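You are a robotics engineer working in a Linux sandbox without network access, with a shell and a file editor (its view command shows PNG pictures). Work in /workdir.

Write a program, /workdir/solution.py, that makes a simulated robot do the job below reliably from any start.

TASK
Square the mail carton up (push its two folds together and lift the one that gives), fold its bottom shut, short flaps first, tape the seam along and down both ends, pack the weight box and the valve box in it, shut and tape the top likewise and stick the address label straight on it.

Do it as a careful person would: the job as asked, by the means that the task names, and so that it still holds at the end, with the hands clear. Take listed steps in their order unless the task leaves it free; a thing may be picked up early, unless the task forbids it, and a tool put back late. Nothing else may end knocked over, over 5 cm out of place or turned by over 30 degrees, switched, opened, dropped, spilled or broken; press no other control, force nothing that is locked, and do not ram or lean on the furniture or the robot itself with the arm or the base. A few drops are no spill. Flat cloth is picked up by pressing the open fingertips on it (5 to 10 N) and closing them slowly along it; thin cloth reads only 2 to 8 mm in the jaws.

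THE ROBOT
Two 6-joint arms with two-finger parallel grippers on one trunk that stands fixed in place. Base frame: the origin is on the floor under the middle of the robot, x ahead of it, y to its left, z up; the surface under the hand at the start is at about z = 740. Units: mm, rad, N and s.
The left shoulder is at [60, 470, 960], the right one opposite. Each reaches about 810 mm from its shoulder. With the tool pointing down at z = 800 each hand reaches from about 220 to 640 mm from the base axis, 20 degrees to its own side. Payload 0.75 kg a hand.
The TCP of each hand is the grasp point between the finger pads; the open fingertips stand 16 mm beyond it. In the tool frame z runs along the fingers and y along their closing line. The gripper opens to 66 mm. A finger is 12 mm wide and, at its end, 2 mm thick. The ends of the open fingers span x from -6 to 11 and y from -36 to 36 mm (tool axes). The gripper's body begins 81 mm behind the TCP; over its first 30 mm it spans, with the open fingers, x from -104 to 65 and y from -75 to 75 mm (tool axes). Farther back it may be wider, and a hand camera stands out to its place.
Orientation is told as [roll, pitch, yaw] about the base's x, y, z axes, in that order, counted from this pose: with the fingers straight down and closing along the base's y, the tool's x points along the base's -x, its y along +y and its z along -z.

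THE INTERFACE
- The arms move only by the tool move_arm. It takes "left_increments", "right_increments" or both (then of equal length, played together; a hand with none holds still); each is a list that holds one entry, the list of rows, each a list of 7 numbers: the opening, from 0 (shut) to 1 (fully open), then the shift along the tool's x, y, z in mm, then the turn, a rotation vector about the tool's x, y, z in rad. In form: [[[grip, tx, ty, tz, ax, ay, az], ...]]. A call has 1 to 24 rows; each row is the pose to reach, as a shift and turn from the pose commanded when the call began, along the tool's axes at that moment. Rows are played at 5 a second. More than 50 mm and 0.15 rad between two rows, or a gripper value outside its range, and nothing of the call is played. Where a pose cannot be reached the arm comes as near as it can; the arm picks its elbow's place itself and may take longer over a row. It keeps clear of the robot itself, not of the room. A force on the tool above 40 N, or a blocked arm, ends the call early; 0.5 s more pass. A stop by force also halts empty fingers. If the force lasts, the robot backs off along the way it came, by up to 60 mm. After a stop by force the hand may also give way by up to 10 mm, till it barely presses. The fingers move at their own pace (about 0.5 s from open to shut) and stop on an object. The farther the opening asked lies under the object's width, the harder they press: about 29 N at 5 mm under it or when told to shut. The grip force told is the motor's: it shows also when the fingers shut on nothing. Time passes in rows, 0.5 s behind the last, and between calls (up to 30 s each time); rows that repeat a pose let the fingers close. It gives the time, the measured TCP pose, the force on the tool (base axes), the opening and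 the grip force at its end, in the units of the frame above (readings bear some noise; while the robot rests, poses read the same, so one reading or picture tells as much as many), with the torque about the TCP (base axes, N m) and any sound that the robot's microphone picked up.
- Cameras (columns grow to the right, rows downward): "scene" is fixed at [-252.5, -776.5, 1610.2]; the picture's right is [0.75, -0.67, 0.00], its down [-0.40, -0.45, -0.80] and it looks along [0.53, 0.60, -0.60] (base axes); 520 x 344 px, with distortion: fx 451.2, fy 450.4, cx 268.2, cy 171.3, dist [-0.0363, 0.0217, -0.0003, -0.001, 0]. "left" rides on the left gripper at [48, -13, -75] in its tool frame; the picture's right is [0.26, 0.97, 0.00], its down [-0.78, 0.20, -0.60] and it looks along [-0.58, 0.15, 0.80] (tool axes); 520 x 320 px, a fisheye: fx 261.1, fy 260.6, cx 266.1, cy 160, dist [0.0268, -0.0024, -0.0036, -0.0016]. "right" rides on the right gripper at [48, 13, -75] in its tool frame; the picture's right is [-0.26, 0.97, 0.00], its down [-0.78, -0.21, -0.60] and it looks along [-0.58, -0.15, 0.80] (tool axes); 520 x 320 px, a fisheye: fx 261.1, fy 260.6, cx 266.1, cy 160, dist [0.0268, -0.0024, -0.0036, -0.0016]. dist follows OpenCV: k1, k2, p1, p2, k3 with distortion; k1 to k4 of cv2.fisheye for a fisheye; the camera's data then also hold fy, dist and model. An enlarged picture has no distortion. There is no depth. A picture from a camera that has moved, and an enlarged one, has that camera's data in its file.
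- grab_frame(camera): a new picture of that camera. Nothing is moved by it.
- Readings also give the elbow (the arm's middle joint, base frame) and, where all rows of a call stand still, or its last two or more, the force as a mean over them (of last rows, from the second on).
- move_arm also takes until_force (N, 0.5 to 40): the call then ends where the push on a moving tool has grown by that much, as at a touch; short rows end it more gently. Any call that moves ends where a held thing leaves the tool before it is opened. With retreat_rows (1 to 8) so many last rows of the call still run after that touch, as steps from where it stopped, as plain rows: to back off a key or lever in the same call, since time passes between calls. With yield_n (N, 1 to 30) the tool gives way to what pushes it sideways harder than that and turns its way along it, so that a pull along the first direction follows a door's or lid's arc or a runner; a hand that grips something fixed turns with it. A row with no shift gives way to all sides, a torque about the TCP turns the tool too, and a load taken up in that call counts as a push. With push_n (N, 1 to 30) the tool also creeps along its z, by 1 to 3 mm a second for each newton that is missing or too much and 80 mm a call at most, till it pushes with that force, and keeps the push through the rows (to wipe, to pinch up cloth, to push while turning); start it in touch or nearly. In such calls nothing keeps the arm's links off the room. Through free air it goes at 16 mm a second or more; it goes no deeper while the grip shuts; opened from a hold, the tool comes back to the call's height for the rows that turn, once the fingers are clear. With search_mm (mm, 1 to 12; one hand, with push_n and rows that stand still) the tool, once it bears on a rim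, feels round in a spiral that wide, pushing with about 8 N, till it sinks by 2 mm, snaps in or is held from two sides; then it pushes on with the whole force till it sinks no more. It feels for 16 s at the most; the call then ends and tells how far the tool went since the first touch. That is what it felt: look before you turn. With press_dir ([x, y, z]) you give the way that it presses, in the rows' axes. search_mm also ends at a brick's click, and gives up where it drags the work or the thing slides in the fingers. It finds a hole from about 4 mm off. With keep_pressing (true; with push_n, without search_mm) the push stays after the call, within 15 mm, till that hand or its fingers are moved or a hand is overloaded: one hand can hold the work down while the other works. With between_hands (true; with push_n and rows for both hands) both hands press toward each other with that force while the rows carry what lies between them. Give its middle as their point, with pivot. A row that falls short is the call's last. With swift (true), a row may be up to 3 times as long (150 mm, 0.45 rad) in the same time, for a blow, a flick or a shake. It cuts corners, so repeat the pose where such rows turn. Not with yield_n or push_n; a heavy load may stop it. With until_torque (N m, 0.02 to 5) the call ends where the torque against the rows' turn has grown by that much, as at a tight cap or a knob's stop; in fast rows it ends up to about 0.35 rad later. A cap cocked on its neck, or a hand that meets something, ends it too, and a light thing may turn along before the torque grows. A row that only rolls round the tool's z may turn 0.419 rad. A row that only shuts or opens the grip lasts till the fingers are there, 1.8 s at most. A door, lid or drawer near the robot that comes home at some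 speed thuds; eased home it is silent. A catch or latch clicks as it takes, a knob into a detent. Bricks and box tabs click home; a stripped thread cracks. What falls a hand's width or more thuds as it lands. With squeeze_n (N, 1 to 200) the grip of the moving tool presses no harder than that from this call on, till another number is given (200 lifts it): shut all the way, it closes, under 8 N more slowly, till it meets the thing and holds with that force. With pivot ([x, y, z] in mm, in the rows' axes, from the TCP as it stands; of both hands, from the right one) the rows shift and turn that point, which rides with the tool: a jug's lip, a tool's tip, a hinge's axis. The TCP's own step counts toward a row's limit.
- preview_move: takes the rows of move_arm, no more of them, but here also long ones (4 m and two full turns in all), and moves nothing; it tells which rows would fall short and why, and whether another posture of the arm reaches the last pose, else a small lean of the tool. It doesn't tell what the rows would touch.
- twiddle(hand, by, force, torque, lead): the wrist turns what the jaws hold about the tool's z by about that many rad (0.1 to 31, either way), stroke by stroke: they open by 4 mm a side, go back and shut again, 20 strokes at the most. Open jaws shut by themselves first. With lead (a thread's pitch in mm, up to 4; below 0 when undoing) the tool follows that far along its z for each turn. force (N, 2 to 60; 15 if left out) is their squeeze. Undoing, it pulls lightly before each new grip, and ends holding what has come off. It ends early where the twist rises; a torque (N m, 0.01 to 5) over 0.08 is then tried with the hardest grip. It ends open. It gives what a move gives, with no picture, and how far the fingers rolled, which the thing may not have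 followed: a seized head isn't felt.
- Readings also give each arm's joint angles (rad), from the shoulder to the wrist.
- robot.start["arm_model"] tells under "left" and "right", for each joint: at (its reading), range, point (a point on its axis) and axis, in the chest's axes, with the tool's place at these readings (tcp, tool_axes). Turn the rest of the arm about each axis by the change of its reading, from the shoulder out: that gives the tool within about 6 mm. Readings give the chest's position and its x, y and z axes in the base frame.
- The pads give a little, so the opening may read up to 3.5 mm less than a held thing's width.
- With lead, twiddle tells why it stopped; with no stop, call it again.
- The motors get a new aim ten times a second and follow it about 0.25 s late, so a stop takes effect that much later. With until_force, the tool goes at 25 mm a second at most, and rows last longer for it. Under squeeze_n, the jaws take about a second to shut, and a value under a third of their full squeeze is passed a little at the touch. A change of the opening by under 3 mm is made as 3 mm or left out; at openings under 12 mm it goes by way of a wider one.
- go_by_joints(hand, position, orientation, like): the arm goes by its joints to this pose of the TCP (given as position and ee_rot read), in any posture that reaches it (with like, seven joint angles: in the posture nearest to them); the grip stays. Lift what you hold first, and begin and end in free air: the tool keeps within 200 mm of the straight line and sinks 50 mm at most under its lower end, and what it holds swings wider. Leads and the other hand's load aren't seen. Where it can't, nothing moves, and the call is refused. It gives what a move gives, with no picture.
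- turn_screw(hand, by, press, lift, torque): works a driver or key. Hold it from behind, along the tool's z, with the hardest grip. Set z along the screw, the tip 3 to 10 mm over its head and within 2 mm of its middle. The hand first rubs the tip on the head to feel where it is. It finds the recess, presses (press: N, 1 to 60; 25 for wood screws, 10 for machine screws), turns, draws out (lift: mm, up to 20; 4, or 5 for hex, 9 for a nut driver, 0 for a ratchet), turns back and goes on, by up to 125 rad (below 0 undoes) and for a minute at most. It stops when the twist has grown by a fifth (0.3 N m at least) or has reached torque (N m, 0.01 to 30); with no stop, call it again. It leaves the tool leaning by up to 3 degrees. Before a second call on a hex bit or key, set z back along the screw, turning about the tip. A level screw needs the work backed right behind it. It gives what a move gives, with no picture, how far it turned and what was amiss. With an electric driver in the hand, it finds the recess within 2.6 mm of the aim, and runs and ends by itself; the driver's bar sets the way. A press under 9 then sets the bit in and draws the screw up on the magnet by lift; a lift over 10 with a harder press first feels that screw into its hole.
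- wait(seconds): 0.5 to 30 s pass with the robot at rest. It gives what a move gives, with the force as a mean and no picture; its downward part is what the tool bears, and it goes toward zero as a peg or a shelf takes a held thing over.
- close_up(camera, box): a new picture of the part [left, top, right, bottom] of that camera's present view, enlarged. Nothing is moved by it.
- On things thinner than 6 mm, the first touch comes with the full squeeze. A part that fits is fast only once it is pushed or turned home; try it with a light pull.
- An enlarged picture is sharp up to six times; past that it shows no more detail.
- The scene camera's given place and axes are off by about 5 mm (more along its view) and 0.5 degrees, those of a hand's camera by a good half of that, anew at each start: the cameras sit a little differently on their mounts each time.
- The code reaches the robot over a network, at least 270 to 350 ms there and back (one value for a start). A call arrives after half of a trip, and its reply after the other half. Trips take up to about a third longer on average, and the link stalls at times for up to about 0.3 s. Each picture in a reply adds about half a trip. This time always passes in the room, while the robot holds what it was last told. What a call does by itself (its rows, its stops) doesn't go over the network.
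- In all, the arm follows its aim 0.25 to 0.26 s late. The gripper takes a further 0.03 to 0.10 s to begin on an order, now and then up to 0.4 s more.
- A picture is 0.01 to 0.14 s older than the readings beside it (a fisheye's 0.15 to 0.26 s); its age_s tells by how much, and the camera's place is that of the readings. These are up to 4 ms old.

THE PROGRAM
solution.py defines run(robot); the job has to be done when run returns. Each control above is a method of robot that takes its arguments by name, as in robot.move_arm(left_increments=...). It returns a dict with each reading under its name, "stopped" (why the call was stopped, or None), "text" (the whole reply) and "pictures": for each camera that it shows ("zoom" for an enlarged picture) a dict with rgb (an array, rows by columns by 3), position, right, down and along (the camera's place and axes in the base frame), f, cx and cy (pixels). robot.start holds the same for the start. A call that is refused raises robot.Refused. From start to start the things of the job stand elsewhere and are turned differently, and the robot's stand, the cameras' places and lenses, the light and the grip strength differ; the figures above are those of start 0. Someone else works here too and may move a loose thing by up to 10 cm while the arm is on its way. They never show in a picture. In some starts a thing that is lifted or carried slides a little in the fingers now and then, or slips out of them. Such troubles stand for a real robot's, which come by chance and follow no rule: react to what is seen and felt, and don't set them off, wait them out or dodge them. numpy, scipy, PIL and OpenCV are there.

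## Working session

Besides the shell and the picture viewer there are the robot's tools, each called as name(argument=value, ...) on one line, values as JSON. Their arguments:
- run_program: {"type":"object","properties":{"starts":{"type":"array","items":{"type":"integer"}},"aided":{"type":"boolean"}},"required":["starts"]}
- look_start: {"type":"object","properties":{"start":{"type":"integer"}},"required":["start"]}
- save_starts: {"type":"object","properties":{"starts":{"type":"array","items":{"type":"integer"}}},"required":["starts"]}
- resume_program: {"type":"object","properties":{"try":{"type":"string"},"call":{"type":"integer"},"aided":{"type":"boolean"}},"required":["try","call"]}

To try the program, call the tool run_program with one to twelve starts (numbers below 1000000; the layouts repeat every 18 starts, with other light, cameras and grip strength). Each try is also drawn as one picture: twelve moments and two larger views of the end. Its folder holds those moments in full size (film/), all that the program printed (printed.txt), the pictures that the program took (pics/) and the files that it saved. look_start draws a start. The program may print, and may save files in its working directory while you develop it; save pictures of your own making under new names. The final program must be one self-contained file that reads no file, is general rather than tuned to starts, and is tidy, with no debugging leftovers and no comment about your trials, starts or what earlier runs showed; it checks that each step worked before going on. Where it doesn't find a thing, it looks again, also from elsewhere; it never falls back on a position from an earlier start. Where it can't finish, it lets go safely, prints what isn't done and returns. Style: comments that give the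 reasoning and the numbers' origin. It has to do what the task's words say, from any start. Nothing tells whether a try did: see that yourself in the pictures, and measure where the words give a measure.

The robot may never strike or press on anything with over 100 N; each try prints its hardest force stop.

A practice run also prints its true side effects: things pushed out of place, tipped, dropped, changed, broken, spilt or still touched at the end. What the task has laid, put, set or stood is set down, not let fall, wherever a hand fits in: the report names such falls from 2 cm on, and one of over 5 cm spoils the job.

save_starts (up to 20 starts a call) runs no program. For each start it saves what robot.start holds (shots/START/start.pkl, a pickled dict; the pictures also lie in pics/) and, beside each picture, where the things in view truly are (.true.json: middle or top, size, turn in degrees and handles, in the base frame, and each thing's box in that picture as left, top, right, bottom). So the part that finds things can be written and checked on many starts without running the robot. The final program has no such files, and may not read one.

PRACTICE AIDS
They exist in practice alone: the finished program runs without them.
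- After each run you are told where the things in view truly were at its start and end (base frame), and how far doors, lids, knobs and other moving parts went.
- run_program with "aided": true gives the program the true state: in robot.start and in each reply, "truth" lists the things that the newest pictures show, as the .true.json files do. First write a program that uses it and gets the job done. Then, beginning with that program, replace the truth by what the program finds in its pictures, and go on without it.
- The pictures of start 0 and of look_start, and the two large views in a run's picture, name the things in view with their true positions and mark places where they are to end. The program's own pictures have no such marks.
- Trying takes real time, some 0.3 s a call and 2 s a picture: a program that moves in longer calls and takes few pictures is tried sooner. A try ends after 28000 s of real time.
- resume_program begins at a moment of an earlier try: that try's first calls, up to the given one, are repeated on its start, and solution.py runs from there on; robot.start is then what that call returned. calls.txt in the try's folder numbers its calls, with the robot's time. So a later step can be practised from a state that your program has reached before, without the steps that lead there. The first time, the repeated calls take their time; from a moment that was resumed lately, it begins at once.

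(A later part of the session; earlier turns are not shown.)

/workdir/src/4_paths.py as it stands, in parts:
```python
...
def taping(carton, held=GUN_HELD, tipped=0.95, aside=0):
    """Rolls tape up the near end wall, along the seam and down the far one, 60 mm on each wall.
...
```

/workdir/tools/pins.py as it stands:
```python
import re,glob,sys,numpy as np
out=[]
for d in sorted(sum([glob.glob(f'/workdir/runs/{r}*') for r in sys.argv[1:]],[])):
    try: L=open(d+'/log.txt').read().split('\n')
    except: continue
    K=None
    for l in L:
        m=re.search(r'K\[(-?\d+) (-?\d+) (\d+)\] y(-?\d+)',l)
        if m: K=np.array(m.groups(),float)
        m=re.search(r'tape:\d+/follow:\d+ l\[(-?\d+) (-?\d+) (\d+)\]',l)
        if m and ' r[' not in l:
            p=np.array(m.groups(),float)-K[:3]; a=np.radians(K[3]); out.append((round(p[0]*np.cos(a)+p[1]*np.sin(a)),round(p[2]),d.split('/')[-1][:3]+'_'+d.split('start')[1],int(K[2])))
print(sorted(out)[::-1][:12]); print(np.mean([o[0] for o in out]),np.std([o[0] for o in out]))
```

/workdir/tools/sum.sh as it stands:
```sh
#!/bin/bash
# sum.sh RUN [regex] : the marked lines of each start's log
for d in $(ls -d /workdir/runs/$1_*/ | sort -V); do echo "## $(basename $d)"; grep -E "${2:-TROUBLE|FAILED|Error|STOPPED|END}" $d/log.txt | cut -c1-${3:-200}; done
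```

run_program(starts=[142,144,145,146,147,148,149,150,152,154,157,161], aided=true)

```text
start 142: the program ran to its end; ended at 1770 s after 770 calls; force stops 0; side effects: none; picture: runs/100_start142/film.png
truly, at the start (base frame, mm): mail carton middle [447.0, -146.0, 742.0], turned -59.0 degrees; weight box middle [490.0, 116.0, 758.0], turned 75.0 degrees; mail carton inside top [409.0, -169.0, 828.0], turned -59.0 degrees; valve box middle [373.0, 102.0, 760.0], turned -76.0 degrees; address label middle [654.0, 144.0, 815.0], turned -92.0 degrees; mail carton left bottom flap middle [352.0, -162.0, 749.0], turned to 0.0 degrees (shut 90.0, open 0.0); mail carton front bottom flap middle [367.0, -194.0, 742.0], turned to 0.0 degrees (shut 90.0, open 0.0); mail carton left wall middle [429.0, -116.0, 749.0], turned to 2.0 degrees (shut 90.0, open 0.0); mail carton left top flap middle [506.0, -70.0, 749.0], turned to 0.0 degrees (shut 90.0, open 0.0); mail carton back bottom flap middle [454.0, -340.0, 752.0], turned to 0.0 degrees (shut 90.0, open 0.0); mail carton back wall middle [535.0, -292.0, 752.0], turned to 178.0 degrees (shut 90.0, open 0.0); mail carton front top flap middle [528.0, -98.0, 742.0], turned to 0.0 degrees (shut 90.0, open 0.0); mail carton back top flap middle [615.0, -243.0, 752.0], turned to 0.0 degrees (shut 90.0, open 0.0); label feeder middle [680.0, 143.0, 777.0], turned -92.0 degrees
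truly, at the end (base frame, mm): mail carton middle [501.0, -159.0, 792.0], turned -63.0 degrees; address label middle [465.0, -175.0, 846.0], turned -153.0 degrees; mail carton right top flap middle [459.0, -271.0, 837.0], turned to 93.1 degrees (shut 90.0, open 0.0); mail carton right wall middle [479.0, -309.0, 792.0], turned to 88.9 degrees (shut 90.0, open 0.0); red tape gun middle [570.0, -545.0, 769.0], turned -17.0 degrees; mail carton back top flap middle [386.0, -221.0, 843.0], turned to 90.3 degrees (shut 90.0, open 0.0); mail carton back wall middle [347.0, -241.0, 792.0], turned to 91.1 degrees (shut 90.0, open 0.0); mail carton front top flap middle [462.0, -179.0, 843.0], turned to 90.3 degrees (shut 90.0, open 0.0)
truly, parts that move: mail carton left bottom flap turns from 90 (shut) to 0 (open) degrees: 0 at the start, 0 to 147.3 on the way, 89.7 at the end; mail carton front bottom flap turns from 90 (shut) to 0 (open) degrees: 0 at the start, 0 to 90.4 on the way, 90 at the end; mail carton left wall turns from 90 (shut) to 0 (open) degrees: 2 at the start, 2 to 132.6 on the way, 88.9 at the end; mail carton left top flap turns from 90 (shut) to 0 (open) degrees: 0 at the start, 0 to 147.5 on the way, 91.5 at the end; mail carton back bottom flap turns from 90 (shut) to 0 (open) degrees: 0 at the start, 0 to 90.4 on the way, 90 at the end; mail carton back wall turns from 90 (shut) to 0 (open) degrees: 178 at the start, 47.4 to 178 on the way, 91.1 at the end; mail carton front top flap turns from 90 (shut) to 0 (open) degrees: 0 at the start, -41.2 to 90.4 on the way, 90.3 at the end; mail carton back top flap turns from 90 (shut) to 0 (open) degrees: 0 at the start, -42.3 to 90.4 on the way, 90.3 at the end
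Trouble: the weight box has moved.
Trouble: the tape did not take all along.

start 144: the program ran to its end; ended at 1402 s after 579 calls; force stops 0; side effects: none; picture: runs/100_start144/film.png
truly, at the start (base frame, mm): mail carton middle [361.0, -46.0, 742.0], turned -85.0 degrees; weight box middle [398.0, 185.0, 758.0], turned 102.0 degrees; mail carton inside top [316.0, -50.0, 828.0], turned -85.0 degrees; valve box middle [276.0, 158.0, 760.0], turned -118.0 degrees; address label middle [548.0, 103.0, 815.0], turned -57.0 degrees; mail carton back wall middle [374.0, -216.0, 752.0], turned to 178.0 degrees (shut 90.0, open 0.0); mail carton back top flap middle [468.0, -208.0, 752.0], turned to 0.0 degrees (shut 90.0, open 0.0); mail carton front top flap middle [454.0, -39.0, 742.0], turned to 0.0 degrees (shut 90.0, open 0.0); mail carton left wall middle [358.0, -11.0, 749.0], turned to 2.0 degrees (shut 90.0, open 0.0); mail carton back bottom flap middle [280.0, -223.0, 752.0], turned to 0.0 degrees (shut 90.0, open 0.0); mail carton left top flap middle [447.0, -4.0, 749.0], turned to 0.0 degrees (shut 90.0, open 0.0); mail carton front bottom flap middle [267.0, -54.0, 742.0], turned to 0.0 degrees (shut 90.0, open 0.0); mail carton left bottom flap middle [268.0, -19.0, 749.0], turned to 0.0 degrees (shut 90.0, open 0.0); label feeder middle [570.0, 117.0, 777.0], turned -57.0 degrees; red tape gun middle [457.0, -500.0, 769.0], turned 24.0 degrees; leaflet middle [812.0, -125.0, 873.0], turned -95.0 degrees
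truly, at the end (base frame, mm): mail carton middle [488.0, -164.0, 792.0], turned -64.0 degrees; address label middle [370.0, -219.0, 845.0], turned -154.0 degrees; red tape gun middle [468.0, -500.0, 769.0], turned 23.0 degrees; mail carton right top flap middle [445.0, -272.0, 837.0], turned to 93.5 degrees (shut 90.0, open 0.0); mail carton right wall middle [464.0, -311.0, 792.0], turned to 90.2 degrees (shut 90.0, open 0.0); mail carton back top flap middle [371.0, -221.0, 843.0], turned to 90.4 degrees (shut 90.0, open 0.0); mail carton back wall middle [332.0, -240.0, 792.0], turned to 89.8 degrees (shut 90.0, open 0.0); mail carton front top flap middle [450.0, -183.0, 843.0], turned to 90.4 degrees (shut 90.0, open 0.0)
truly, parts that move: mail carton back wall turns from 90 (shut) to 0 (open) degrees: 178 at the start, 45.3 to 178 on the way, 89.8 at the end; mail carton back top flap turns from 90 (shut) to 0 (open) degrees: 0 at the start, -42.2 to 90.5 on the way, 90.4 at the end; mail carton front top flap turns from 90 (shut) to 0 (open) degrees: 0 at the start, -43.2 to 90.5 on the way, 90.4 at the end; mail carton left wall turns from 90 (shut) to 0 (open) degrees: 2 at the start, 2 to 134.7 on the way, 90.2 at the end; mail carton back bottom flap turns from 90 (shut) to 0 (open) degrees: 0 at the start, 0 to 90.5 on the way, 90 at the end; mail carton left top flap turns from 90 (shut) to 0 (open) degrees: 0 at the start, 0 to 146.8 on the way, 92.7 at the end; mail carton front bottom flap turns from 90 (shut) to 0 (open) degrees: 0 at the start, 0 to 90.5 on the way, 90 at the end; mail carton left bottom flap turns from 90 (shut) to 0 (open) degrees: 0 at the start, 0 to 147 on the way, 89.7 at the end

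start 145: the program ran to its end; ended at 1436 s after 613 calls; force stops 0; side effects: none; picture: runs/100_start145/film.png
truly, at the start (base frame, mm): mail carton middle [390.0, -115.0, 742.0], turned -90.0 degrees; weight box middle [392.0, 224.0, 758.0], turned 154.0 degrees; mail carton inside top [345.0, -115.0, 828.0], turned -90.0 degrees; valve box middle [342.0, 80.0, 760.0], turned 106.0 degrees; address label middle [515.0, 130.0, 815.0], turned -90.0 degrees; label feeder middle [541.0, 130.0, 777.0], turned -90.0 degrees; mail carton left bottom flap middle [300.0, -80.0, 749.0], turned to 0.0 degrees (shut 90.0, open 0.0); mail carton front bottom flap middle [296.0, -115.0, 742.0], turned to 0.0 degrees (shut 90.0, open 0.0); mail carton left wall middle [390.0, -80.0, 749.0], turned to 2.0 degrees (shut 90.0, open 0.0); mail carton back bottom flap middle [296.0, -285.0, 752.0], turned to 0.0 degrees (shut 90.0, open 0.0); mail carton back wall middle [390.0, -285.0, 752.0], turned to 178.0 degrees (shut 90.0, open 0.0); mail carton left top flap middle [480.0, -80.0, 749.0], turned to 0.0 degrees (shut 90.0, open 0.0); mail carton front top flap middle [484.0, -115.0, 742.0], turned to 0.0 degrees (shut 90.0, open 0.0); mail carton right bottom flap middle [300.0, -320.0, 745.0], turned to -0.0 degrees (shut 90.0, open 0.0); mail carton right wall middle [390.0, -320.0, 745.0], turned to 2.0 degrees (shut 90.0, open 0.0); mail carton back top flap middle [484.0, -285.0, 752.0], turned to 0.0 degrees (shut 90.0, open 0.0)
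truly, at the end (base frame, mm): mail carton middle [492.0, -150.0, 792.0], turned -60.0 degrees; address label middle [380.0, -214.0, 845.0], turned -151.0 degrees; red tape gun middle [372.0, -538.0, 769.0], turned 8.0 degrees; mail carton right top flap middle [456.0, -263.0, 837.0], turned to 93.1 degrees (shut 90.0, open 0.0); mail carton right wall middle [478.0, -300.0, 792.0], turned to 89.2 degrees (shut 90.0, open 0.0); mail carton back top flap middle [380.0, -217.0, 843.0], turned to 90.4 degrees (shut 90.0, open 0.0); mail carton back wall middle [342.0, -238.0, 792.0], turned to 90.8 degrees (shut 90.0, open 0.0)
truly, parts that move: mail carton left bottom flap turns from 90 (shut) to 0 (open) degrees: 0 at the start, 0 to 147.3 on the way, 89.7 at the end; mail carton front bottom flap turns from 90 (shut) to 0 (open) degrees: 0 at the start, 0 to 90.5 on the way, 90 at the end; mail carton left wall turns from 90 (shut) to 0 (open) degrees: 2 at the start, 2 to 133.6 on the way, 89.2 at the end; mail carton back bottom flap turns from 90 (shut) to 0 (open) degrees: 0 at the start, 0 to 90.5 on the way, 90 at the end; mail carton back wall turns from 90 (shut) to 0 (open) degrees: 178 at the start, 46.4 to 178 on the way, 90.8 at the end; mail carton left top flap turns from 90 (shut) to 0 (open) degrees: 0 at the start, 0 to 146.9 on the way, 91.2 at the end; mail carton front top flap turns from 90 (shut) to 0 (open) degrees: 0 at the start, -39.8 to 90.4 on the way, 90.3 at the end; mail carton right bottom flap turns from 90 (shut) to 0 (open) degrees: -0 at the start, -0 to 153.1 on the way, 89.7 at the end

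start 146: the program ran to its end; ended at 1558 s after 663 calls; force stops 0; side effects: none; picture: runs/100_start146/film.png
truly, at the start (base frame, mm): weight box middle [400.0, 64.0, 758.0], turned 26.0 degrees; mail carton inside top [345.0, -115.0, 828.0], turned -90.0 degrees; valve box middle [287.0, 93.0, 760.0], turned -92.0 degrees; address label middle [515.0, 130.0, 815.0], turned -90.0 degrees; mail carton back wall middle [390.0, -285.0, 752.0], turned to 178.0 degrees (shut 90.0, open 0.0); mail carton back bottom flap middle [296.0, -285.0, 752.0], turned to 0.0 degrees (shut 90.0, open 0.0); mail carton front bottom flap middle [296.0, -115.0, 742.0], turned to 0.0 degrees (shut 90.0, open 0.0); mail carton left wall middle [390.0, -80.0, 749.0], turned to 2.0 degrees (shut 90.0, open 0.0); mail carton left bottom flap middle [300.0, -80.0, 749.0], turned to 0.0 degrees (shut 90.0, open 0.0); mail carton back top flap middle [484.0, -285.0, 752.0], turned to 0.0 degrees (shut 90.0, open 0.0); mail carton front top flap middle [484.0, -115.0, 742.0], turned to 0.0 degrees (shut 90.0, open 0.0); mail carton left top flap middle [480.0, -80.0, 749.0], turned to 0.0 degrees (shut 90.0, open 0.0); label feeder middle [541.0, 130.0, 777.0], turned -90.0 degrees; red tape gun middle [364.0, -556.0, 769.0], turned 10.0 degrees
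truly, at the end (base frame, mm): mail carton middle [492.0, -150.0, 792.0], turned -61.0 degrees; address label middle [455.0, -168.0, 845.0], turned -151.0 degrees; red tape gun middle [366.0, -557.0, 769.0], turned 10.0 degrees; mail carton right top flap middle [453.0, -259.0, 837.0], turned to 93.1 degrees (shut 90.0, open 0.0); mail carton right wall middle [473.0, -298.0, 792.0], turned to 91.0 degrees (shut 90.0, open 0.0); mail carton back top flap middle [376.0, -210.0, 843.0], turned to 90.3 degrees (shut 90.0, open 0.0); mail carton back wall middle [338.0, -231.0, 792.0], turned to 89.0 degrees (shut 90.0, open 0.0)
truly, parts that move: mail carton back wall turns from 90 (shut) to 0 (open) degrees: 178 at the start, 46.1 to 178 on the way, 89 at the end; mail carton back bottom flap turns from 90 (shut) to 0 (open) degrees: 0 at the start, 0 to 90.4 on the way, 90 at the end; mail carton front bottom flap turns from 90 (shut) to 0 (open) degrees: 0 at the start, 0 to 90.4 on the way, 90 at the end; mail carton left wall turns from 90 (shut) to 0 (open) degrees: 2 at the start, 2 to 133.9 on the way, 91 at the end; mail carton left bottom flap turns from 90 (shut) to 0 (open) degrees: 0 at the start, 0 to 147.2 on the way, 89.7 at the end; mail carton back top flap turns from 90 (shut) to 0 (open) degrees: 0 at the start, -41.1 to 90.4 on the way, 90.3 at the end; mail carton front top flap turns from 90 (shut) to 0 (open) degrees: 0 at the start, -39 to 90.4 on the way, 90.4 at the end; mail carton left top flap turns from 90 (shut) to 0 (open) degrees: 0 at the start, 0 to 147.1 on the way, 91.1 at the end

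start 147: the program ran to its end; ended at 1486 s after 645 calls; force stops 0; side effects: none; picture: runs/100_start147/film.png
truly, at the start (base frame, mm): mail carton middle [390.0, -115.0, 742.0], turned -90.0 degrees; weight box middle [420.0, 183.0, 758.0], turned -107.0 degrees; mail carton inside top [345.0, -115.0, 828.0], turned -90.0 degrees; valve box middle [277.0, 147.0, 760.0], turned 64.0 degrees; address label middle [515.0, 130.0, 815.0], turned -90.0 degrees; label feeder middle [541.0, 130.0, 777.0], turned -90.0 degrees; mail carton left bottom flap middle [300.0, -80.0, 749.0], turned to 0.0 degrees (shut 90.0, open 0.0); mail carton front bottom flap middle [296.0, -115.0, 742.0], turned to 0.0 degrees (shut 90.0, open 0.0); mail carton left wall middle [390.0, -80.0, 749.0], turned to 2.0 degrees (shut 90.0, open 0.0); mail carton back bottom flap middle [296.0, -285.0, 752.0], turned to 0.0 degrees (shut 90.0, open 0.0); mail carton back wall middle [390.0, -285.0, 752.0], turned to 178.0 degrees (shut 90.0, open 0.0); mail carton left top flap middle [480.0, -80.0, 749.0], turned to 0.0 degrees (shut 90.0, open 0.0); mail carton front top flap middle [484.0, -115.0, 742.0], turned to 0.0 degrees (shut 90.0, open 0.0); mail carton right bottom flap middle [300.0, -320.0, 745.0], turned to -0.0 degrees (shut 90.0, open 0.0); mail carton right wall middle [390.0, -320.0, 745.0], turned to 2.0 degrees (shut 90.0, open 0.0); mail carton back top flap middle [484.0, -285.0, 752.0], turned to 0.0 degrees (shut 90.0, open 0.0)
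truly, at the end (base frame, mm): mail carton middle [492.0, -151.0, 792.0], turned -61.0 degrees; address label middle [375.0, -215.0, 845.0], turned -152.0 degrees; red tape gun middle [371.0, -558.0, 769.0], turned 9.0 degrees; mail carton right top flap middle [455.0, -265.0, 837.0], turned to 93.1 degrees (shut 90.0, open 0.0); mail carton right wall middle [477.0, -302.0, 792.0], turned to 88.3 degrees (shut 90.0, open 0.0); mail carton back top flap middle [380.0, -219.0, 843.0], turned to 90.3 degrees (shut 90.0, open 0.0); mail carton back wall middle [343.0, -240.0, 792.0], turned to 91.7 degrees (shut 90.0, open 0.0)
truly, parts that move: mail carton left bottom flap turns from 90 (shut) to 0 (open) degrees: 0 at the start, 0 to 147.2 on the way, 89.7 at the end; mail carton front bottom flap turns from 90 (shut) to 0 (open) degrees: 0 at the start, 0 to 90.4 on the way, 90 at the end; mail carton left wall turns from 90 (shut) to 0 (open) degrees: 2 at the start, 2 to 134.2 on the way, 88.3 at the end; mail carton back bottom flap turns from 90 (shut) to 0 (open) degrees: 0 at the start, 0 to 90.4 on the way, 90 at the end; mail carton back wall turns from 90 (shut) to 0 (open) degrees: 178 at the start, 45.8 to 178 on the way, 91.7 at the end; mail carton left top flap turns from 90 (shut) to 0 (open) degrees: 0 at the start, 0 to 147.2 on the way, 90.4 at the end; mail carton front top flap turns from 90 (shut) to 0 (open) degrees: 0 at the start, -41.4 to 90.3 on the way, 90.3 at the end; mail carton right bottom flap turns from 90 (shut) to 0 (open) degrees: -0 at the start, -0 to 153.3 on the way, 89.8 at the end
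Trouble: the weight box has moved.

start 148: the program ran to its end; ended at 1500 s after 640 calls; force stops 0; side effects: none; picture: runs/100_start148/film.png
truly, at the start (base frame, mm): mail carton middle [490.0, -65.0, 742.0], turned -90.0 degrees; weight box middle [406.0, 116.0, 758.0], turned 19.0 degrees; mail carton inside top [445.0, -65.0, 828.0], turned -90.0 degrees; valve box middle [373.0, 236.0, 760.0], turned -99.0 degrees; address label middle [615.0, 180.0, 815.0], turned -90.0 degrees; mail carton front bottom flap middle [396.0, -65.0, 742.0], turned to 0.0 degrees (shut 90.0, open 0.0); mail carton left bottom flap middle [400.0, -30.0, 749.0], turned to 0.0 degrees (shut 90.0, open 0.0); mail carton back bottom flap middle [396.0, -235.0, 752.0], turned to 0.0 degrees (shut 90.0, open 0.0); mail carton left wall middle [490.0, -30.0, 749.0], turned to 2.0 degrees (shut 90.0, open 0.0); mail carton back wall middle [490.0, -235.0, 752.0], turned to 178.0 degrees (shut 90.0, open 0.0); mail carton left top flap middle [580.0, -30.0, 749.0], turned to 0.0 degrees (shut 90.0, open 0.0); mail carton front top flap middle [584.0, -65.0, 742.0], turned to 0.0 degrees (shut 90.0, open 0.0); mail carton back top flap middle [584.0, -235.0, 752.0], turned to 0.0 degrees (shut 90.0, open 0.0); label feeder middle [641.0, 180.0, 777.0], turned -90.0 degrees
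truly, at the end (base frame, mm): mail carton middle [492.0, -154.0, 792.0], turned -62.0 degrees; address label middle [375.0, -214.0, 845.0], turned -152.0 degrees; red tape gun middle [471.0, -508.0, 769.0], turned 10.0 degrees; mail carton right top flap middle [453.0, -262.0, 837.0], turned to 93.1 degrees (shut 90.0, open 0.0); mail carton right wall middle [472.0, -300.0, 792.0], turned to 91.4 degrees (shut 90.0, open 0.0); mail carton back top flap middle [375.0, -212.0, 843.0], turned to 90.3 degrees (shut 90.0, open 0.0); mail carton back wall middle [337.0, -232.0, 792.0], turned to 88.6 degrees (shut 90.0, open 0.0)
truly, parts that move: mail carton front bottom flap turns from 90 (shut) to 0 (open) degrees: 0 at the start, 0 to 90.4 on the way, 90 at the end; mail carton left bottom flap turns from 90 (shut) to 0 (open) degrees: 0 at the start, 0 to 147.6 on the way, 89.7 at the end; mail carton back bottom flap turns from 90 (shut) to 0 (open) degrees: 0 at the start, 0 to 90.3 on the way, 90 at the end; mail carton left wall turns from 90 (shut) to 0 (open) degrees: 2 at the start, 2 to 132.4 on the way, 91.4 at the end; mail carton back wall turns from 90 (shut) to 0 (open) degrees: 178 at the start, 47.6 to 178 on the way, 88.6 at the end; mail carton left top flap turns from 90 (shut) to 0 (open) degrees: 0 at the start, 0 to 147 on the way, 90.6 at the end; mail carton front top flap turns from 90 (shut) to 0 (open) degrees: 0 at the start, -42.6 to 90.4 on the way, 90.3 at the end; mail carton back top flap turns from 90 (shut) to 0 (open) degrees: 0 at the start, -44 to 90.4 on the way, 90.3 at the end
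Trouble: the valve box has moved.

start 149: the program ran to its end; ended at 1409 s after 607 calls; force stops 0; side effects: none; picture: runs/100_start149/film.png
truly, at the start (base frame, mm): mail carton middle [380.0, -94.0, 742.0], turned -75.0 degrees; weight box middle [400.0, 222.0, 758.0], turned -134.0 degrees; mail carton inside top [337.0, -105.0, 828.0], turned -75.0 degrees; valve box middle [362.0, 101.0, 760.0], turned 174.0 degrees; address label middle [637.0, 123.0, 815.0], turned -117.0 degrees; mail carton back wall middle [424.0, -258.0, 752.0], turned to 178.0 degrees (shut 90.0, open 0.0); mail carton back bottom flap middle [333.0, -282.0, 752.0], turned to 0.0 degrees (shut 90.0, open 0.0); mail carton front bottom flap middle [289.0, -118.0, 742.0], turned to 0.0 degrees (shut 90.0, open 0.0); mail carton left wall middle [371.0, -60.0, 749.0], turned to 2.0 degrees (shut 90.0, open 0.0); mail carton back top flap middle [515.0, -234.0, 752.0], turned to 0.0 degrees (shut 90.0, open 0.0); mail carton left bottom flap middle [284.0, -83.0, 749.0], turned to 0.0 degrees (shut 90.0, open 0.0); mail carton front top flap middle [471.0, -69.0, 742.0], turned to 0.0 degrees (shut 90.0, open 0.0); mail carton left top flap middle [458.0, -37.0, 749.0], turned to 0.0 degrees (shut 90.0, open 0.0); leaflet middle [704.0, -237.0, 873.0], turned -89.0 degrees; label feeder middle [660.0, 111.0, 777.0], turned -117.0 degrees
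truly, at the end (base frame, mm): mail carton middle [494.0, -152.0, 792.0], turned -59.0 degrees; address label middle [380.0, -213.0, 845.0], turned -151.0 degrees; red tape gun middle [533.0, -584.0, 769.0], turned 10.0 degrees; mail carton right top flap middle [459.0, -262.0, 837.0], turned to 93.4 degrees (shut 90.0, open 0.0); mail carton right wall middle [480.0, -300.0, 792.0], turned to 90.8 degrees (shut 90.0, open 0.0); mail carton back top flap middle [380.0, -216.0, 843.0], turned to 90.3 degrees (shut 90.0, open 0.0); mail carton back wall middle [343.0, -238.0, 792.0], turned to 89.2 degrees (shut 90.0, open 0.0)
truly, parts that move: mail carton back wall turns from 90 (shut) to 0 (open) degrees: 178 at the start, 46.7 to 178 on the way, 89.2 at the end; mail carton back bottom flap turns from 90 (shut) to 0 (open) degrees: 0 at the start, 0 to 90.4 on the way, 90 at the end; mail carton front bottom flap turns from 90 (shut) to 0 (open) degrees: 0 at the start, 0 to 90.4 on the way, 90 at the end; mail carton left wall turns from 90 (shut) to 0 (open) degrees: 2 at the start, 2 to 133.3 on the way, 90.8 at the end; mail carton back top flap turns from 90 (shut) to 0 (open) degrees: 0 at the start, -40.9 to 90.5 on the way, 90.3 at the end; mail carton left bottom flap turns from 90 (shut) to 0 (open) degrees: 0 at the start, 0 to 147 on the way, 89.7 at the end; mail carton front top flap turns from 90 (shut) to 0 (open) degrees: 0 at the start, -38.5 to 90.5 on the way, 90.4 at the end; mail carton left top flap turns from 90 (shut) to 0 (open) degrees: 0 at the start, 0 to 146.9 on the way, 91.7 at the end

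start 150: the program ran to its end; ended at 1503 s after 623 calls; force stops 0; side effects: none; picture: runs/100_start150/film.png
truly, at the start (base frame, mm): mail carton middle [390.0, -215.0, 742.0], turned -90.0 degrees; weight box middle [355.0, 58.0, 758.0], turned 87.0 degrees; mail carton inside top [345.0, -215.0, 828.0], turned -90.0 degrees; valve box middle [280.0, 20.0, 760.0], turned -86.0 degrees; address label middle [515.0, 30.0, 815.0], turned -90.0 degrees; mail carton back wall middle [390.0, -385.0, 752.0], turned to 178.0 degrees (shut 90.0, open 0.0); mail carton back top flap middle [484.0, -385.0, 752.0], turned to 0.0 degrees (shut 90.0, open 0.0); mail carton right wall middle [390.0, -420.0, 745.0], turned to 2.0 degrees (shut 90.0, open 0.0); mail carton right top flap middle [480.0, -420.0, 745.0], turned to -0.0 degrees (shut 90.0, open 0.0); mail carton back bottom flap middle [296.0, -385.0, 752.0], turned to 0.0 degrees (shut 90.0, open 0.0); mail carton front top flap middle [484.0, -215.0, 742.0], turned to 0.0 degrees (shut 90.0, open 0.0); mail carton left wall middle [390.0, -180.0, 749.0], turned to 2.0 degrees (shut 90.0, open 0.0); mail carton left top flap middle [480.0, -180.0, 749.0], turned to 0.0 degrees (shut 90.0, open 0.0); mail carton right bottom flap middle [300.0, -420.0, 745.0], turned to -0.0 degrees (shut 90.0, open 0.0); mail carton front bottom flap middle [296.0, -215.0, 742.0], turned to 0.0 degrees (shut 90.0, open 0.0); mail carton left bottom flap middle [300.0, -180.0, 749.0], turned to 0.0 degrees (shut 90.0, open 0.0)
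truly, at the end (base frame, mm): mail carton middle [483.0, -162.0, 792.0], turned -65.0 degrees; address label middle [444.0, -177.0, 845.0], turned -155.0 degrees; red tape gun middle [371.0, -658.0, 769.0], turned 8.0 degrees; mail carton right top flap middle [438.0, -270.0, 837.0], turned to 93.3 degrees (shut 90.0, open 0.0); mail carton right wall middle [456.0, -309.0, 792.0], turned to 89.7 degrees (shut 90.0, open 0.0); mail carton back top flap middle [365.0, -218.0, 843.0], turned to 90.4 degrees (shut 90.0, open 0.0); mail carton back wall middle [326.0, -236.0, 792.0], turned to 90.3 degrees (shut 90.0, open 0.0)
truly, parts that move: mail carton back wall turns from 90 (shut) to 0 (open) degrees: 178 at the start, 45.1 to 178 on the way, 90.3 at the end; mail carton back top flap turns from 90 (shut) to 0 (open) degrees: 0 at the start, -44.5 to 90.5 on the way, 90.4 at the end; mail carton right wall turns from 90 (shut) to 0 (open) degrees: 2 at the start, 2 to 134.9 on the way, 89.7 at the end; mail carton right top flap turns from 90 (shut) to 0 (open) degrees: -0 at the start, -0 to 153 on the way, 93.3 at the end; mail carton back bottom flap turns from 90 (shut) to 0 (open) degrees: 0 at the start, 0 to 90.5 on the way, 90 at the end; mail carton front top flap turns from 90 (shut) to 0 (open) degrees: 0 at the start, -42 to 90.5 on the way, 90.4 at the end; mail carton left wall turns from 90 (shut) to 0 (open) degrees: 2 at the start, 2 to 134.9 on the way, 89.7 at the end; mail carton left top flap turns from 90 (shut) to 0 (open) degrees: 0 at the start, 0 to 147.6 on the way, 92.4 at the end
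Trouble: the weight box has moved.

start 152: the program ran to its end; ended at 1431 s after 583 calls; force stops 0; side effects: none; picture: runs/100_start152/film.png
truly, at the start (base frame, mm): mail carton middle [442.0, -198.0, 742.0], turned -65.0 degrees; weight box middle [445.0, 63.0, 758.0], turned -62.0 degrees; mail carton inside top [402.0, -217.0, 828.0], turned -65.0 degrees; valve box middle [324.0, 25.0, 760.0], turned -70.0 degrees; address label middle [585.0, 51.0, 815.0], turned -75.0 degrees; mail carton left bottom flap middle [346.0, -204.0, 749.0], turned to 0.0 degrees (shut 90.0, open 0.0); mail carton front bottom flap middle [357.0, -238.0, 742.0], turned to 0.0 degrees (shut 90.0, open 0.0); mail carton left wall middle [427.0, -166.0, 749.0], turned to 2.0 degrees (shut 90.0, open 0.0); mail carton back bottom flap middle [429.0, -392.0, 752.0], turned to 0.0 degrees (shut 90.0, open 0.0); mail carton back wall middle [514.0, -352.0, 752.0], turned to 178.0 degrees (shut 90.0, open 0.0); mail carton right bottom flap middle [447.0, -422.0, 745.0], turned to -0.0 degrees (shut 90.0, open 0.0); mail carton left top flap middle [509.0, -128.0, 749.0], turned to 0.0 degrees (shut 90.0, open 0.0); mail carton front top flap middle [527.0, -159.0, 742.0], turned to 0.0 degrees (shut 90.0, open 0.0); mail carton back top flap middle [599.0, -313.0, 752.0], turned to 0.0 degrees (shut 90.0, open 0.0); label feeder middle [610.0, 58.0, 777.0], turned -75.0 degrees; red tape gun middle [456.0, -610.0, 769.0], turned -7.0 degrees
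truly, at the end (base frame, mm): mail carton middle [492.0, -151.0, 792.0], turned -62.0 degrees; address label middle [380.0, -211.0, 845.0], turned -151.0 degrees; red tape gun middle [462.0, -612.0, 769.0], turned -8.0 degrees; mail carton right top flap middle [453.0, -263.0, 837.0], turned to 93.1 degrees (shut 90.0, open 0.0); mail carton right wall middle [474.0, -301.0, 792.0], turned to 89.5 degrees (shut 90.0, open 0.0); mail carton back top flap middle [378.0, -215.0, 843.0], turned to 90.4 degrees (shut 90.0, open 0.0); mail carton back wall middle [340.0, -235.0, 792.0], turned to 90.5 degrees (shut 90.0, open 0.0)
truly, parts that move: mail carton left bottom flap turns from 90 (shut) to 0 (open) degrees: 0 at the start, 0 to 147.1 on the way, 89.7 at the end; mail carton front bottom flap turns from 90 (shut) to 0 (open) degrees: 0 at the start, 0 to 90.5 on the way, 90 at the end; mail carton left wall turns from 90 (shut) to 0 (open) degrees: 2 at the start, 2 to 134.4 on the way, 89.5 at the end; mail carton back bottom flap turns from 90 (shut) to 0 (open) degrees: 0 at the start, 0 to 90.5 on the way, 90 at the end; mail carton back wall turns from 90 (shut) to 0 (open) degrees: 178 at the start, 45.6 to 178 on the way, 90.5 at the end; mail carton right bottom flap turns from 90 (shut) to 0 (open) degrees: -0 at the start, -0 to 153.2 on the way, 89.7 at the end; mail carton left top flap turns from 90 (shut) to 0 (open) degrees: 0 at the start, 0 to 147.5 on the way, 91.5 at the end; mail carton front top flap turns from 90 (shut) to 0 (open) degrees: 0 at the start, -41.6 to 90.4 on the way, 90.3 at the end

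start 154: the program ran to its end; ended at 1770 s after 754 calls; force stops 0; side effects: none; picture: runs/100_start154/film.png
truly, at the start (base frame, mm): mail carton middle [433.0, -191.0, 742.0], turned -112.0 degrees; weight box middle [363.0, 66.0, 758.0], turned 84.0 degrees; mail carton inside top [392.0, -174.0, 828.0], turned -112.0 degrees; valve box middle [259.0, -11.0, 760.0], turned -98.0 degrees; address label middle [487.0, 86.0, 815.0], turned -77.0 degrees; label feeder middle [512.0, 92.0, 777.0], turned -77.0 degrees; mail carton front bottom flap middle [347.0, -155.0, 742.0], turned to 0.0 degrees (shut 90.0, open 0.0); mail carton left bottom flap middle [364.0, -124.0, 749.0], turned to 0.0 degrees (shut 90.0, open 0.0); mail carton back bottom flap middle [282.0, -312.0, 752.0], turned to 0.0 degrees (shut 90.0, open 0.0); mail carton left wall middle [447.0, -158.0, 749.0], turned to 2.0 degrees (shut 90.0, open 0.0); mail carton back wall middle [369.0, -348.0, 752.0], turned to 178.0 degrees (shut 90.0, open 0.0); mail carton right bottom flap middle [272.0, -346.0, 745.0], turned to -0.0 degrees (shut 90.0, open 0.0); mail carton right wall middle [355.0, -380.0, 745.0], turned to 2.0 degrees (shut 90.0, open 0.0); mail carton front top flap middle [520.0, -226.0, 742.0], turned to 0.0 degrees (shut 90.0, open 0.0); mail carton left top flap middle [530.0, -193.0, 749.0], turned to 0.0 degrees (shut 90.0, open 0.0); mail carton back top flap middle [455.0, -384.0, 752.0], turned to 0.0 degrees (shut 90.0, open 0.0)
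truly, at the end (base frame, mm): mail carton middle [491.0, -149.0, 792.0], turned -61.0 degrees; address label middle [379.0, -212.0, 845.0], turned -152.0 degrees; red tape gun middle [426.0, -606.0, 769.0], turned 22.0 degrees; mail carton right top flap middle [454.0, -263.0, 837.0], turned to 92.8 degrees (shut 90.0, open 0.0); mail carton right wall middle [475.0, -300.0, 792.0], turned to 88.4 degrees (shut 90.0, open 0.0); mail carton back top flap middle [379.0, -216.0, 843.0], turned to 90.3 degrees (shut 90.0, open 0.0); mail carton back wall middle [342.0, -237.0, 792.0], turned to 91.6 degrees (shut 90.0, open 0.0)
truly, parts that move: mail carton front bottom flap turns from 90 (shut) to 0 (open) degrees: 0 at the start, 0 to 90.4 on the way, 90 at the end; mail carton left bottom flap turns from 90 (shut) to 0 (open) degrees: 0 at the start, 0 to 147.2 on the way, 89.7 at the end; mail carton back bottom flap turns from 90 (shut) to 0 (open) degrees: 0 at the start, 0 to 90.4 on the way, 90 at the end; mail carton left wall turns from 90 (shut) to 0 (open) degrees: 2 at the start, 2 to 135 on the way, 88.4 at the end; mail carton back wall turns from 90 (shut) to 0 (open) degrees: 178 at the start, 45 to 178 on the way, 91.6 at the end; mail carton right bottom flap turns from 90 (shut) to 0 (open) degrees: -0 at the start, -0.1 to 152.8 on the way, 89.7 at the end; mail carton right wall turns from 90 (shut) to 0 (open) degrees: 2 at the start, 2 to 135 on the way, 88.4 at the end; mail carton front top flap turns from 90 (shut) to 0 (open) degrees: 0 at the start, -42 to 90.3 on the way, 90.3 at the end
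Trouble: an arm was stopped on its way.
Trouble: an arm was stopped on its way.

start 157: the program ran to its end; ended at 1912 s after 800 calls; force stops 0; side effects: none; picture: runs/100_start157/film.png
truly, at the start (base frame, mm): mail carton middle [414.0, 18.0, 742.0], turned -109.0 degrees; weight box middle [336.0, 238.0, 758.0], turned -97.0 degrees; mail carton inside top [372.0, 32.0, 828.0], turned -109.0 degrees; valve box middle [222.0, 144.0, 760.0], turned -97.0 degrees; address label middle [439.0, 237.0, 815.0], turned -67.0 degrees; label feeder middle [463.0, 247.0, 777.0], turned -67.0 degrees; mail carton back bottom flap middle [271.0, -113.0, 752.0], turned to 0.0 degrees (shut 90.0, open 0.0); mail carton left bottom flap middle [340.0, 80.0, 749.0], turned to 0.0 degrees (shut 90.0, open 0.0); mail carton back wall middle [360.0, -143.0, 752.0], turned to 178.0 degrees (shut 90.0, open 0.0); mail carton right bottom flap middle [264.0, -148.0, 745.0], turned to -0.0 degrees (shut 90.0, open 0.0); mail carton right wall middle [349.0, -176.0, 745.0], turned to 2.0 degrees (shut 90.0, open 0.0); mail carton front bottom flap middle [325.0, 48.0, 742.0], turned to 0.0 degrees (shut 90.0, open 0.0); mail carton left wall middle [425.0, 52.0, 749.0], turned to 2.0 degrees (shut 90.0, open 0.0); mail carton back top flap middle [449.0, -173.0, 752.0], turned to 0.0 degrees (shut 90.0, open 0.0); mail carton right top flap middle [434.0, -205.0, 745.0], turned to -0.0 degrees (shut 90.0, open 0.0); mail carton left top flap middle [510.0, 23.0, 749.0], turned to 0.0 degrees (shut 90.0, open 0.0)
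truly, at the end (base frame, mm): mail carton middle [460.0, -148.0, 792.0], turned -74.0 degrees; address label middle [415.0, -161.0, 845.0], turned -165.0 degrees; red tape gun middle [337.0, -404.0, 769.0], turned 16.0 degrees; label feeder middle [463.0, 247.0, 777.0], turned -68.0 degrees; mail carton right wall middle [411.0, -290.0, 792.0], turned to 89.4 degrees (shut 90.0, open 0.0); mail carton right top flap middle [399.0, -249.0, 837.0], turned to 93.2 degrees (shut 90.0, open 0.0); mail carton back top flap middle [335.0, -186.0, 843.0], turned to 90.3 degrees (shut 90.0, open 0.0); mail carton back wall middle [294.0, -197.0, 792.0], turned to 90.6 degrees (shut 90.0, open 0.0)
truly, parts that move: mail carton back bottom flap turns from 90 (shut) to 0 (open) degrees: 0 at the start, -0.8 to 90.5 on the way, 90 at the end; mail carton left bottom flap turns from 90 (shut) to 0 (open) degrees: 0 at the start, 0 to 147.2 on the way, 89.7 at the end; mail carton back wall turns from 90 (shut) to 0 (open) degrees: 178 at the start, 45.5 to 178 on the way, 90.6 at the end; mail carton right bottom flap turns from 90 (shut) to 0 (open) degrees: -0 at the start, -0.1 to 152.9 on the way, 89.7 at the end; mail carton right wall turns from 90 (shut) to 0 (open) degrees: 2 at the start, 2 to 134.5 on the way, 89.4 at the end; mail carton front bottom flap turns from 90 (shut) to 0 (open) degrees: 0 at the start, -0.7 to 90.6 on the way, 90 at the end; mail carton left wall turns from 90 (shut) to 0 (open) degrees: 2 at the start, 2 to 134.5 on the way, 89.4 at the end; mail carton back top flap turns from 90 (shut) to 0 (open) degrees: 0 at the start, -41.2 to 90.5 on the way, 90.3 at the end
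Trouble: the weight box has moved.

start 161: the program ran to its end; ended at 1532 s after 635 calls; force stops 0; side effects: none; picture: runs/100_start161/film.png
truly, at the start (base frame, mm): mail carton middle [381.0, -145.0, 742.0], turned -53.0 degrees; weight box middle [376.0, 64.0, 758.0], turned 58.0 degrees; mail carton inside top [345.0, -172.0, 828.0], turned -53.0 degrees; valve box middle [257.0, 77.0, 760.0], turned 102.0 degrees; address label middle [541.0, 78.0, 815.0], turned -89.0 degrees; mail carton left bottom flap middle [288.0, -170.0, 749.0], turned to 0.0 degrees (shut 90.0, open 0.0); mail carton front bottom flap middle [306.0, -201.0, 742.0], turned to 0.0 degrees (shut 90.0, open 0.0); mail carton left wall middle [360.0, -117.0, 749.0], turned to 2.0 degrees (shut 90.0, open 0.0); mail carton left top flap middle [433.0, -63.0, 749.0], turned to 0.0 degrees (shut 90.0, open 0.0); mail carton front top flap middle [457.0, -89.0, 742.0], turned to 0.0 degrees (shut 90.0, open 0.0); mail carton back bottom flap middle [407.0, -337.0, 752.0], turned to 0.0 degrees (shut 90.0, open 0.0); mail carton back wall middle [483.0, -281.0, 752.0], turned to 178.0 degrees (shut 90.0, open 0.0); label feeder middle [567.0, 79.0, 777.0], turned -89.0 degrees; mail carton back top flap middle [558.0, -226.0, 752.0], turned to 0.0 degrees (shut 90.0, open 0.0)
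truly, at the end (base frame, mm): mail carton middle [496.0, -156.0, 792.0], turned -63.0 degrees; address label middle [458.0, -176.0, 845.0], turned -153.0 degrees; red tape gun middle [488.0, -545.0, 769.0], turned 37.0 degrees; mail carton right top flap middle [455.0, -267.0, 837.0], turned to 93.2 degrees (shut 90.0, open 0.0); mail carton right wall middle [475.0, -305.0, 792.0], turned to 89.1 degrees (shut 90.0, open 0.0); mail carton back top flap middle [381.0, -217.0, 843.0], turned to 90.3 degrees (shut 90.0, open 0.0); mail carton back wall middle [343.0, -237.0, 792.0], turned to 90.9 degrees (shut 90.0, open 0.0)
truly, parts that move: mail carton left bottom flap turns from 90 (shut) to 0 (open) degrees: 0 at the start, 0 to 147.2 on the way, 89.7 at the end; mail carton front bottom flap turns from 90 (shut) to 0 (open) degrees: 0 at the start, 0 to 90.5 on the way, 90 at the end; mail carton left wall turns from 90 (shut) to 0 (open) degrees: 2 at the start, 2 to 134.7 on the way, 89.1 at the end; mail carton left top flap turns from 90 (shut) to 0 (open) degrees: 0 at the start, 0 to 146.9 on the way, 91.4 at the end; mail carton front top flap turns from 90 (shut) to 0 (open) degrees: 0 at the start, -40.4 to 90.4 on the way, 90.3 at the end; mail carton back bottom flap turns from 90 (shut) to 0 (open) degrees: 0 at the start, 0 to 90.4 on the way, 90 at the end; mail carton back wall turns from 90 (shut) to 0 (open) degrees: 178 at the start, 45.3 to 178 on the way, 90.9 at the end; mail carton back top flap turns from 90 (shut) to 0 (open) degrees: 0 at the start, -43.4 to 90.4 on the way, 90.3 at the end
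```

```bash
cd /workdir
bash tools/sum.sh 100 'TROUBLE an|STOPPED|tape lies F' 170; python3 tools/snaps.py 100 | sed -E 's/\[ *([0-9.]+) +(-[0-9.]+) +-[0-9.]+ +(-?[0-9.]+) *\]/\1 \2 \3/; s/, /,/g'; python3 tools/pins.py 100;  grep -h "@ label \[" runs/100*/log.txt | cut -c1-120 | head -3
```

```text
## 100_start142
@ tape lies False
## 100_start144
## 100_start145
## 100_start146
## 100_start147
## 100_start148
## 100_start149
## 100_start150
## 100_start152
## 100_start154
282 682 lift_gun:404/follow:32 r[387 -658 861] e[0 0 0] F[2 0 0] g0.0 STOPPED stopped in row 13 (right hand): the held thing left the tool; the commanded pose is now th
@ TROUBLE an arm was stopped on its way ['seal:529', 'take_gun:436', 'lift_gun:404', 'follow:32', 'move:-1323', 'play:-1368', 'go_on:-1354'] 
533 1243 put_inside:163/follow:32 r[286 -1 838] e[0 0 0] F[0 -1 1] g11.8 STOPPED stopped in row 4 (right hand): the held thing left the tool; the commanded pose is now th
@ TROUBLE an arm was stopped on its way ['pack:137', 'put_inside:163', 'follow:32', 'move:-1323', 'play:-1368', 'go_on:-1354'] 
## 100_start157
## 100_start161
100 142 top 49.9 -58.1 -5.8 up g23.0 s0 [2,-136,41] seam -10 -8 far s0 [] tape lies False
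100 142 top 52.2 -51.6 -3. up g23.0 s0 [9,-136,33] seam 4 10 far s1 [[11,136,33],[11,138,-6]] 
100 144 bot 51.5 -50.3 -5.5 up g23.4 s0 [0,-136,32] seam -9 -1 far s0 [[-2,137,31],[-2,137,-8]] 
100 144 top 51.5 -52.9 -4.4 up g23.4 s2 [4,-136,32] seam -8 1 far s1 [[-4,137,32],[-2,135,-7]] 
100 145 bot 53.4 -51.5 -4.4 up g23.0 s0 [1,-136,32] seam -4 3 far s0 [[-1,137,32],[1,137,-6]] 
100 145 top 53.5 -53. -5. up g23.2 s2 [1,-136,32] seam -2 0 far s1 [[4,137,34],[6,137,-3]] 
100 146 top 53.9 -53.1 -4.5 up g23.0 s2 [3,-136,31] seam -1 4 far s1 [[1,136,32],[-1,136,-5]] 
100 147 bot 52.6 -49.6 -3.1 up g22.9 s0 [3,-136,33] seam -8 5 far s0 [[-6,137,33],[-4,137,-8]] 
100 147 top 52.8 -51.5 -4. up g23.2 s0 [0,-136,33] seam -4 0 far s1 [[3,137,36],[2,135,-4]] 
100 148 top 52.8 -49.7 -2.5 up g23.0 s0 [5,-136,35] seam -6 3 far s1 [[-5,137,38],[-4,139,-2]] 
100 149 bot 50.4 -56.6 -3.5 up g23.5 s0 [0,-135,34] seam -5 -2 far s0 [[5,135,35],[3,136,-6]] 
100 149 top 49.8 -52.5 -5.4 up g23.3 s2 [6,-135,31] seam -8 3 far s1 [[-2,137,30],[-6,137,-10]] 
100 150 top 52.3 -50.4 -4.5 up g23.2 s0 [2,-136,34] seam -2 2 far s1 [[2,138,32],[5,138,-5]] 
100 152 bot 51.7 -55. -3.7 up g23.3 s0 [1,-135,36] seam -5 2 far s0 [[-5,136,32],[-6,136,-8]] 
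100 152 top 51.2 -52.9 -2.4 up g23.3 s2 [7,-136,33] seam -5 4 far s1 [[0,137,32],[-2,136,-6]] 
100 154 bot 51.6 -52.5 -5.5 up g23.3 s0 [0,-136,33] seam -10 -2 far s0 [[-9,137,29],[-9,138,-11]] 
100 154 top 49.8 -53.3 -6.8 up g23.7 s2 [2,-136,31] seam -6 -2 far s1 [[-1,138,27],[-1,136,-10]] 
100 157 bot 51.3 -50.2 -4.4 up g23.4 s0 [2,-136,33] seam -8 2 far s0 [[-3,137,35],[-4,138,-6]] 
100 157 top 50.4 -50.4 -6.6 up g23.6 s0 [1,-135,36] seam -7 -4 far s1 [[-1,137,34],[-5,137,-7]] 
100 161 bot 50.2 -50.5 -4.3 up g23.4 s0 [2,-135,36] seam -9 -3 far s0 [[-5,135,37],[-5,138,-7]] 
100 161 top 50. -50.9 -6.8 up g23.4 s0 [2,-136,34] seam -7 -2 far s1 [[-1,138,35],[-5,137,-7]] 
[(88, 64, '100_146', 792), (87, 65, '100_152', 792), (85, 65, '100_152', 876), (85, 64, '100_146', 876), (84, 64, '100_150', 792), (83, 64, '100_149', 792), (83, 64, '100_148', 792), (83, 64, '100_145', 876), (82, 65, '100_142', 792), (82, 63, '100_145', 792), (81, 65, '100_150', 876), (81, 65, '100_149', 876)]
80.6 3.698648401781386
@ label [ 460.6 -176.7  117. ] n 277 true [465.0, -175.0, 846.0] -153.0 carton -63.0
@ label [ 365.8 -219.5  116.3] n 240 true [370.0, -219.0, 845.0] -154.0 carton -64.0
@ label [ 377.7 -212.5  118.8] n 176 true [380.0, -214.0, 845.0] -151.0 carton -60.0
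```

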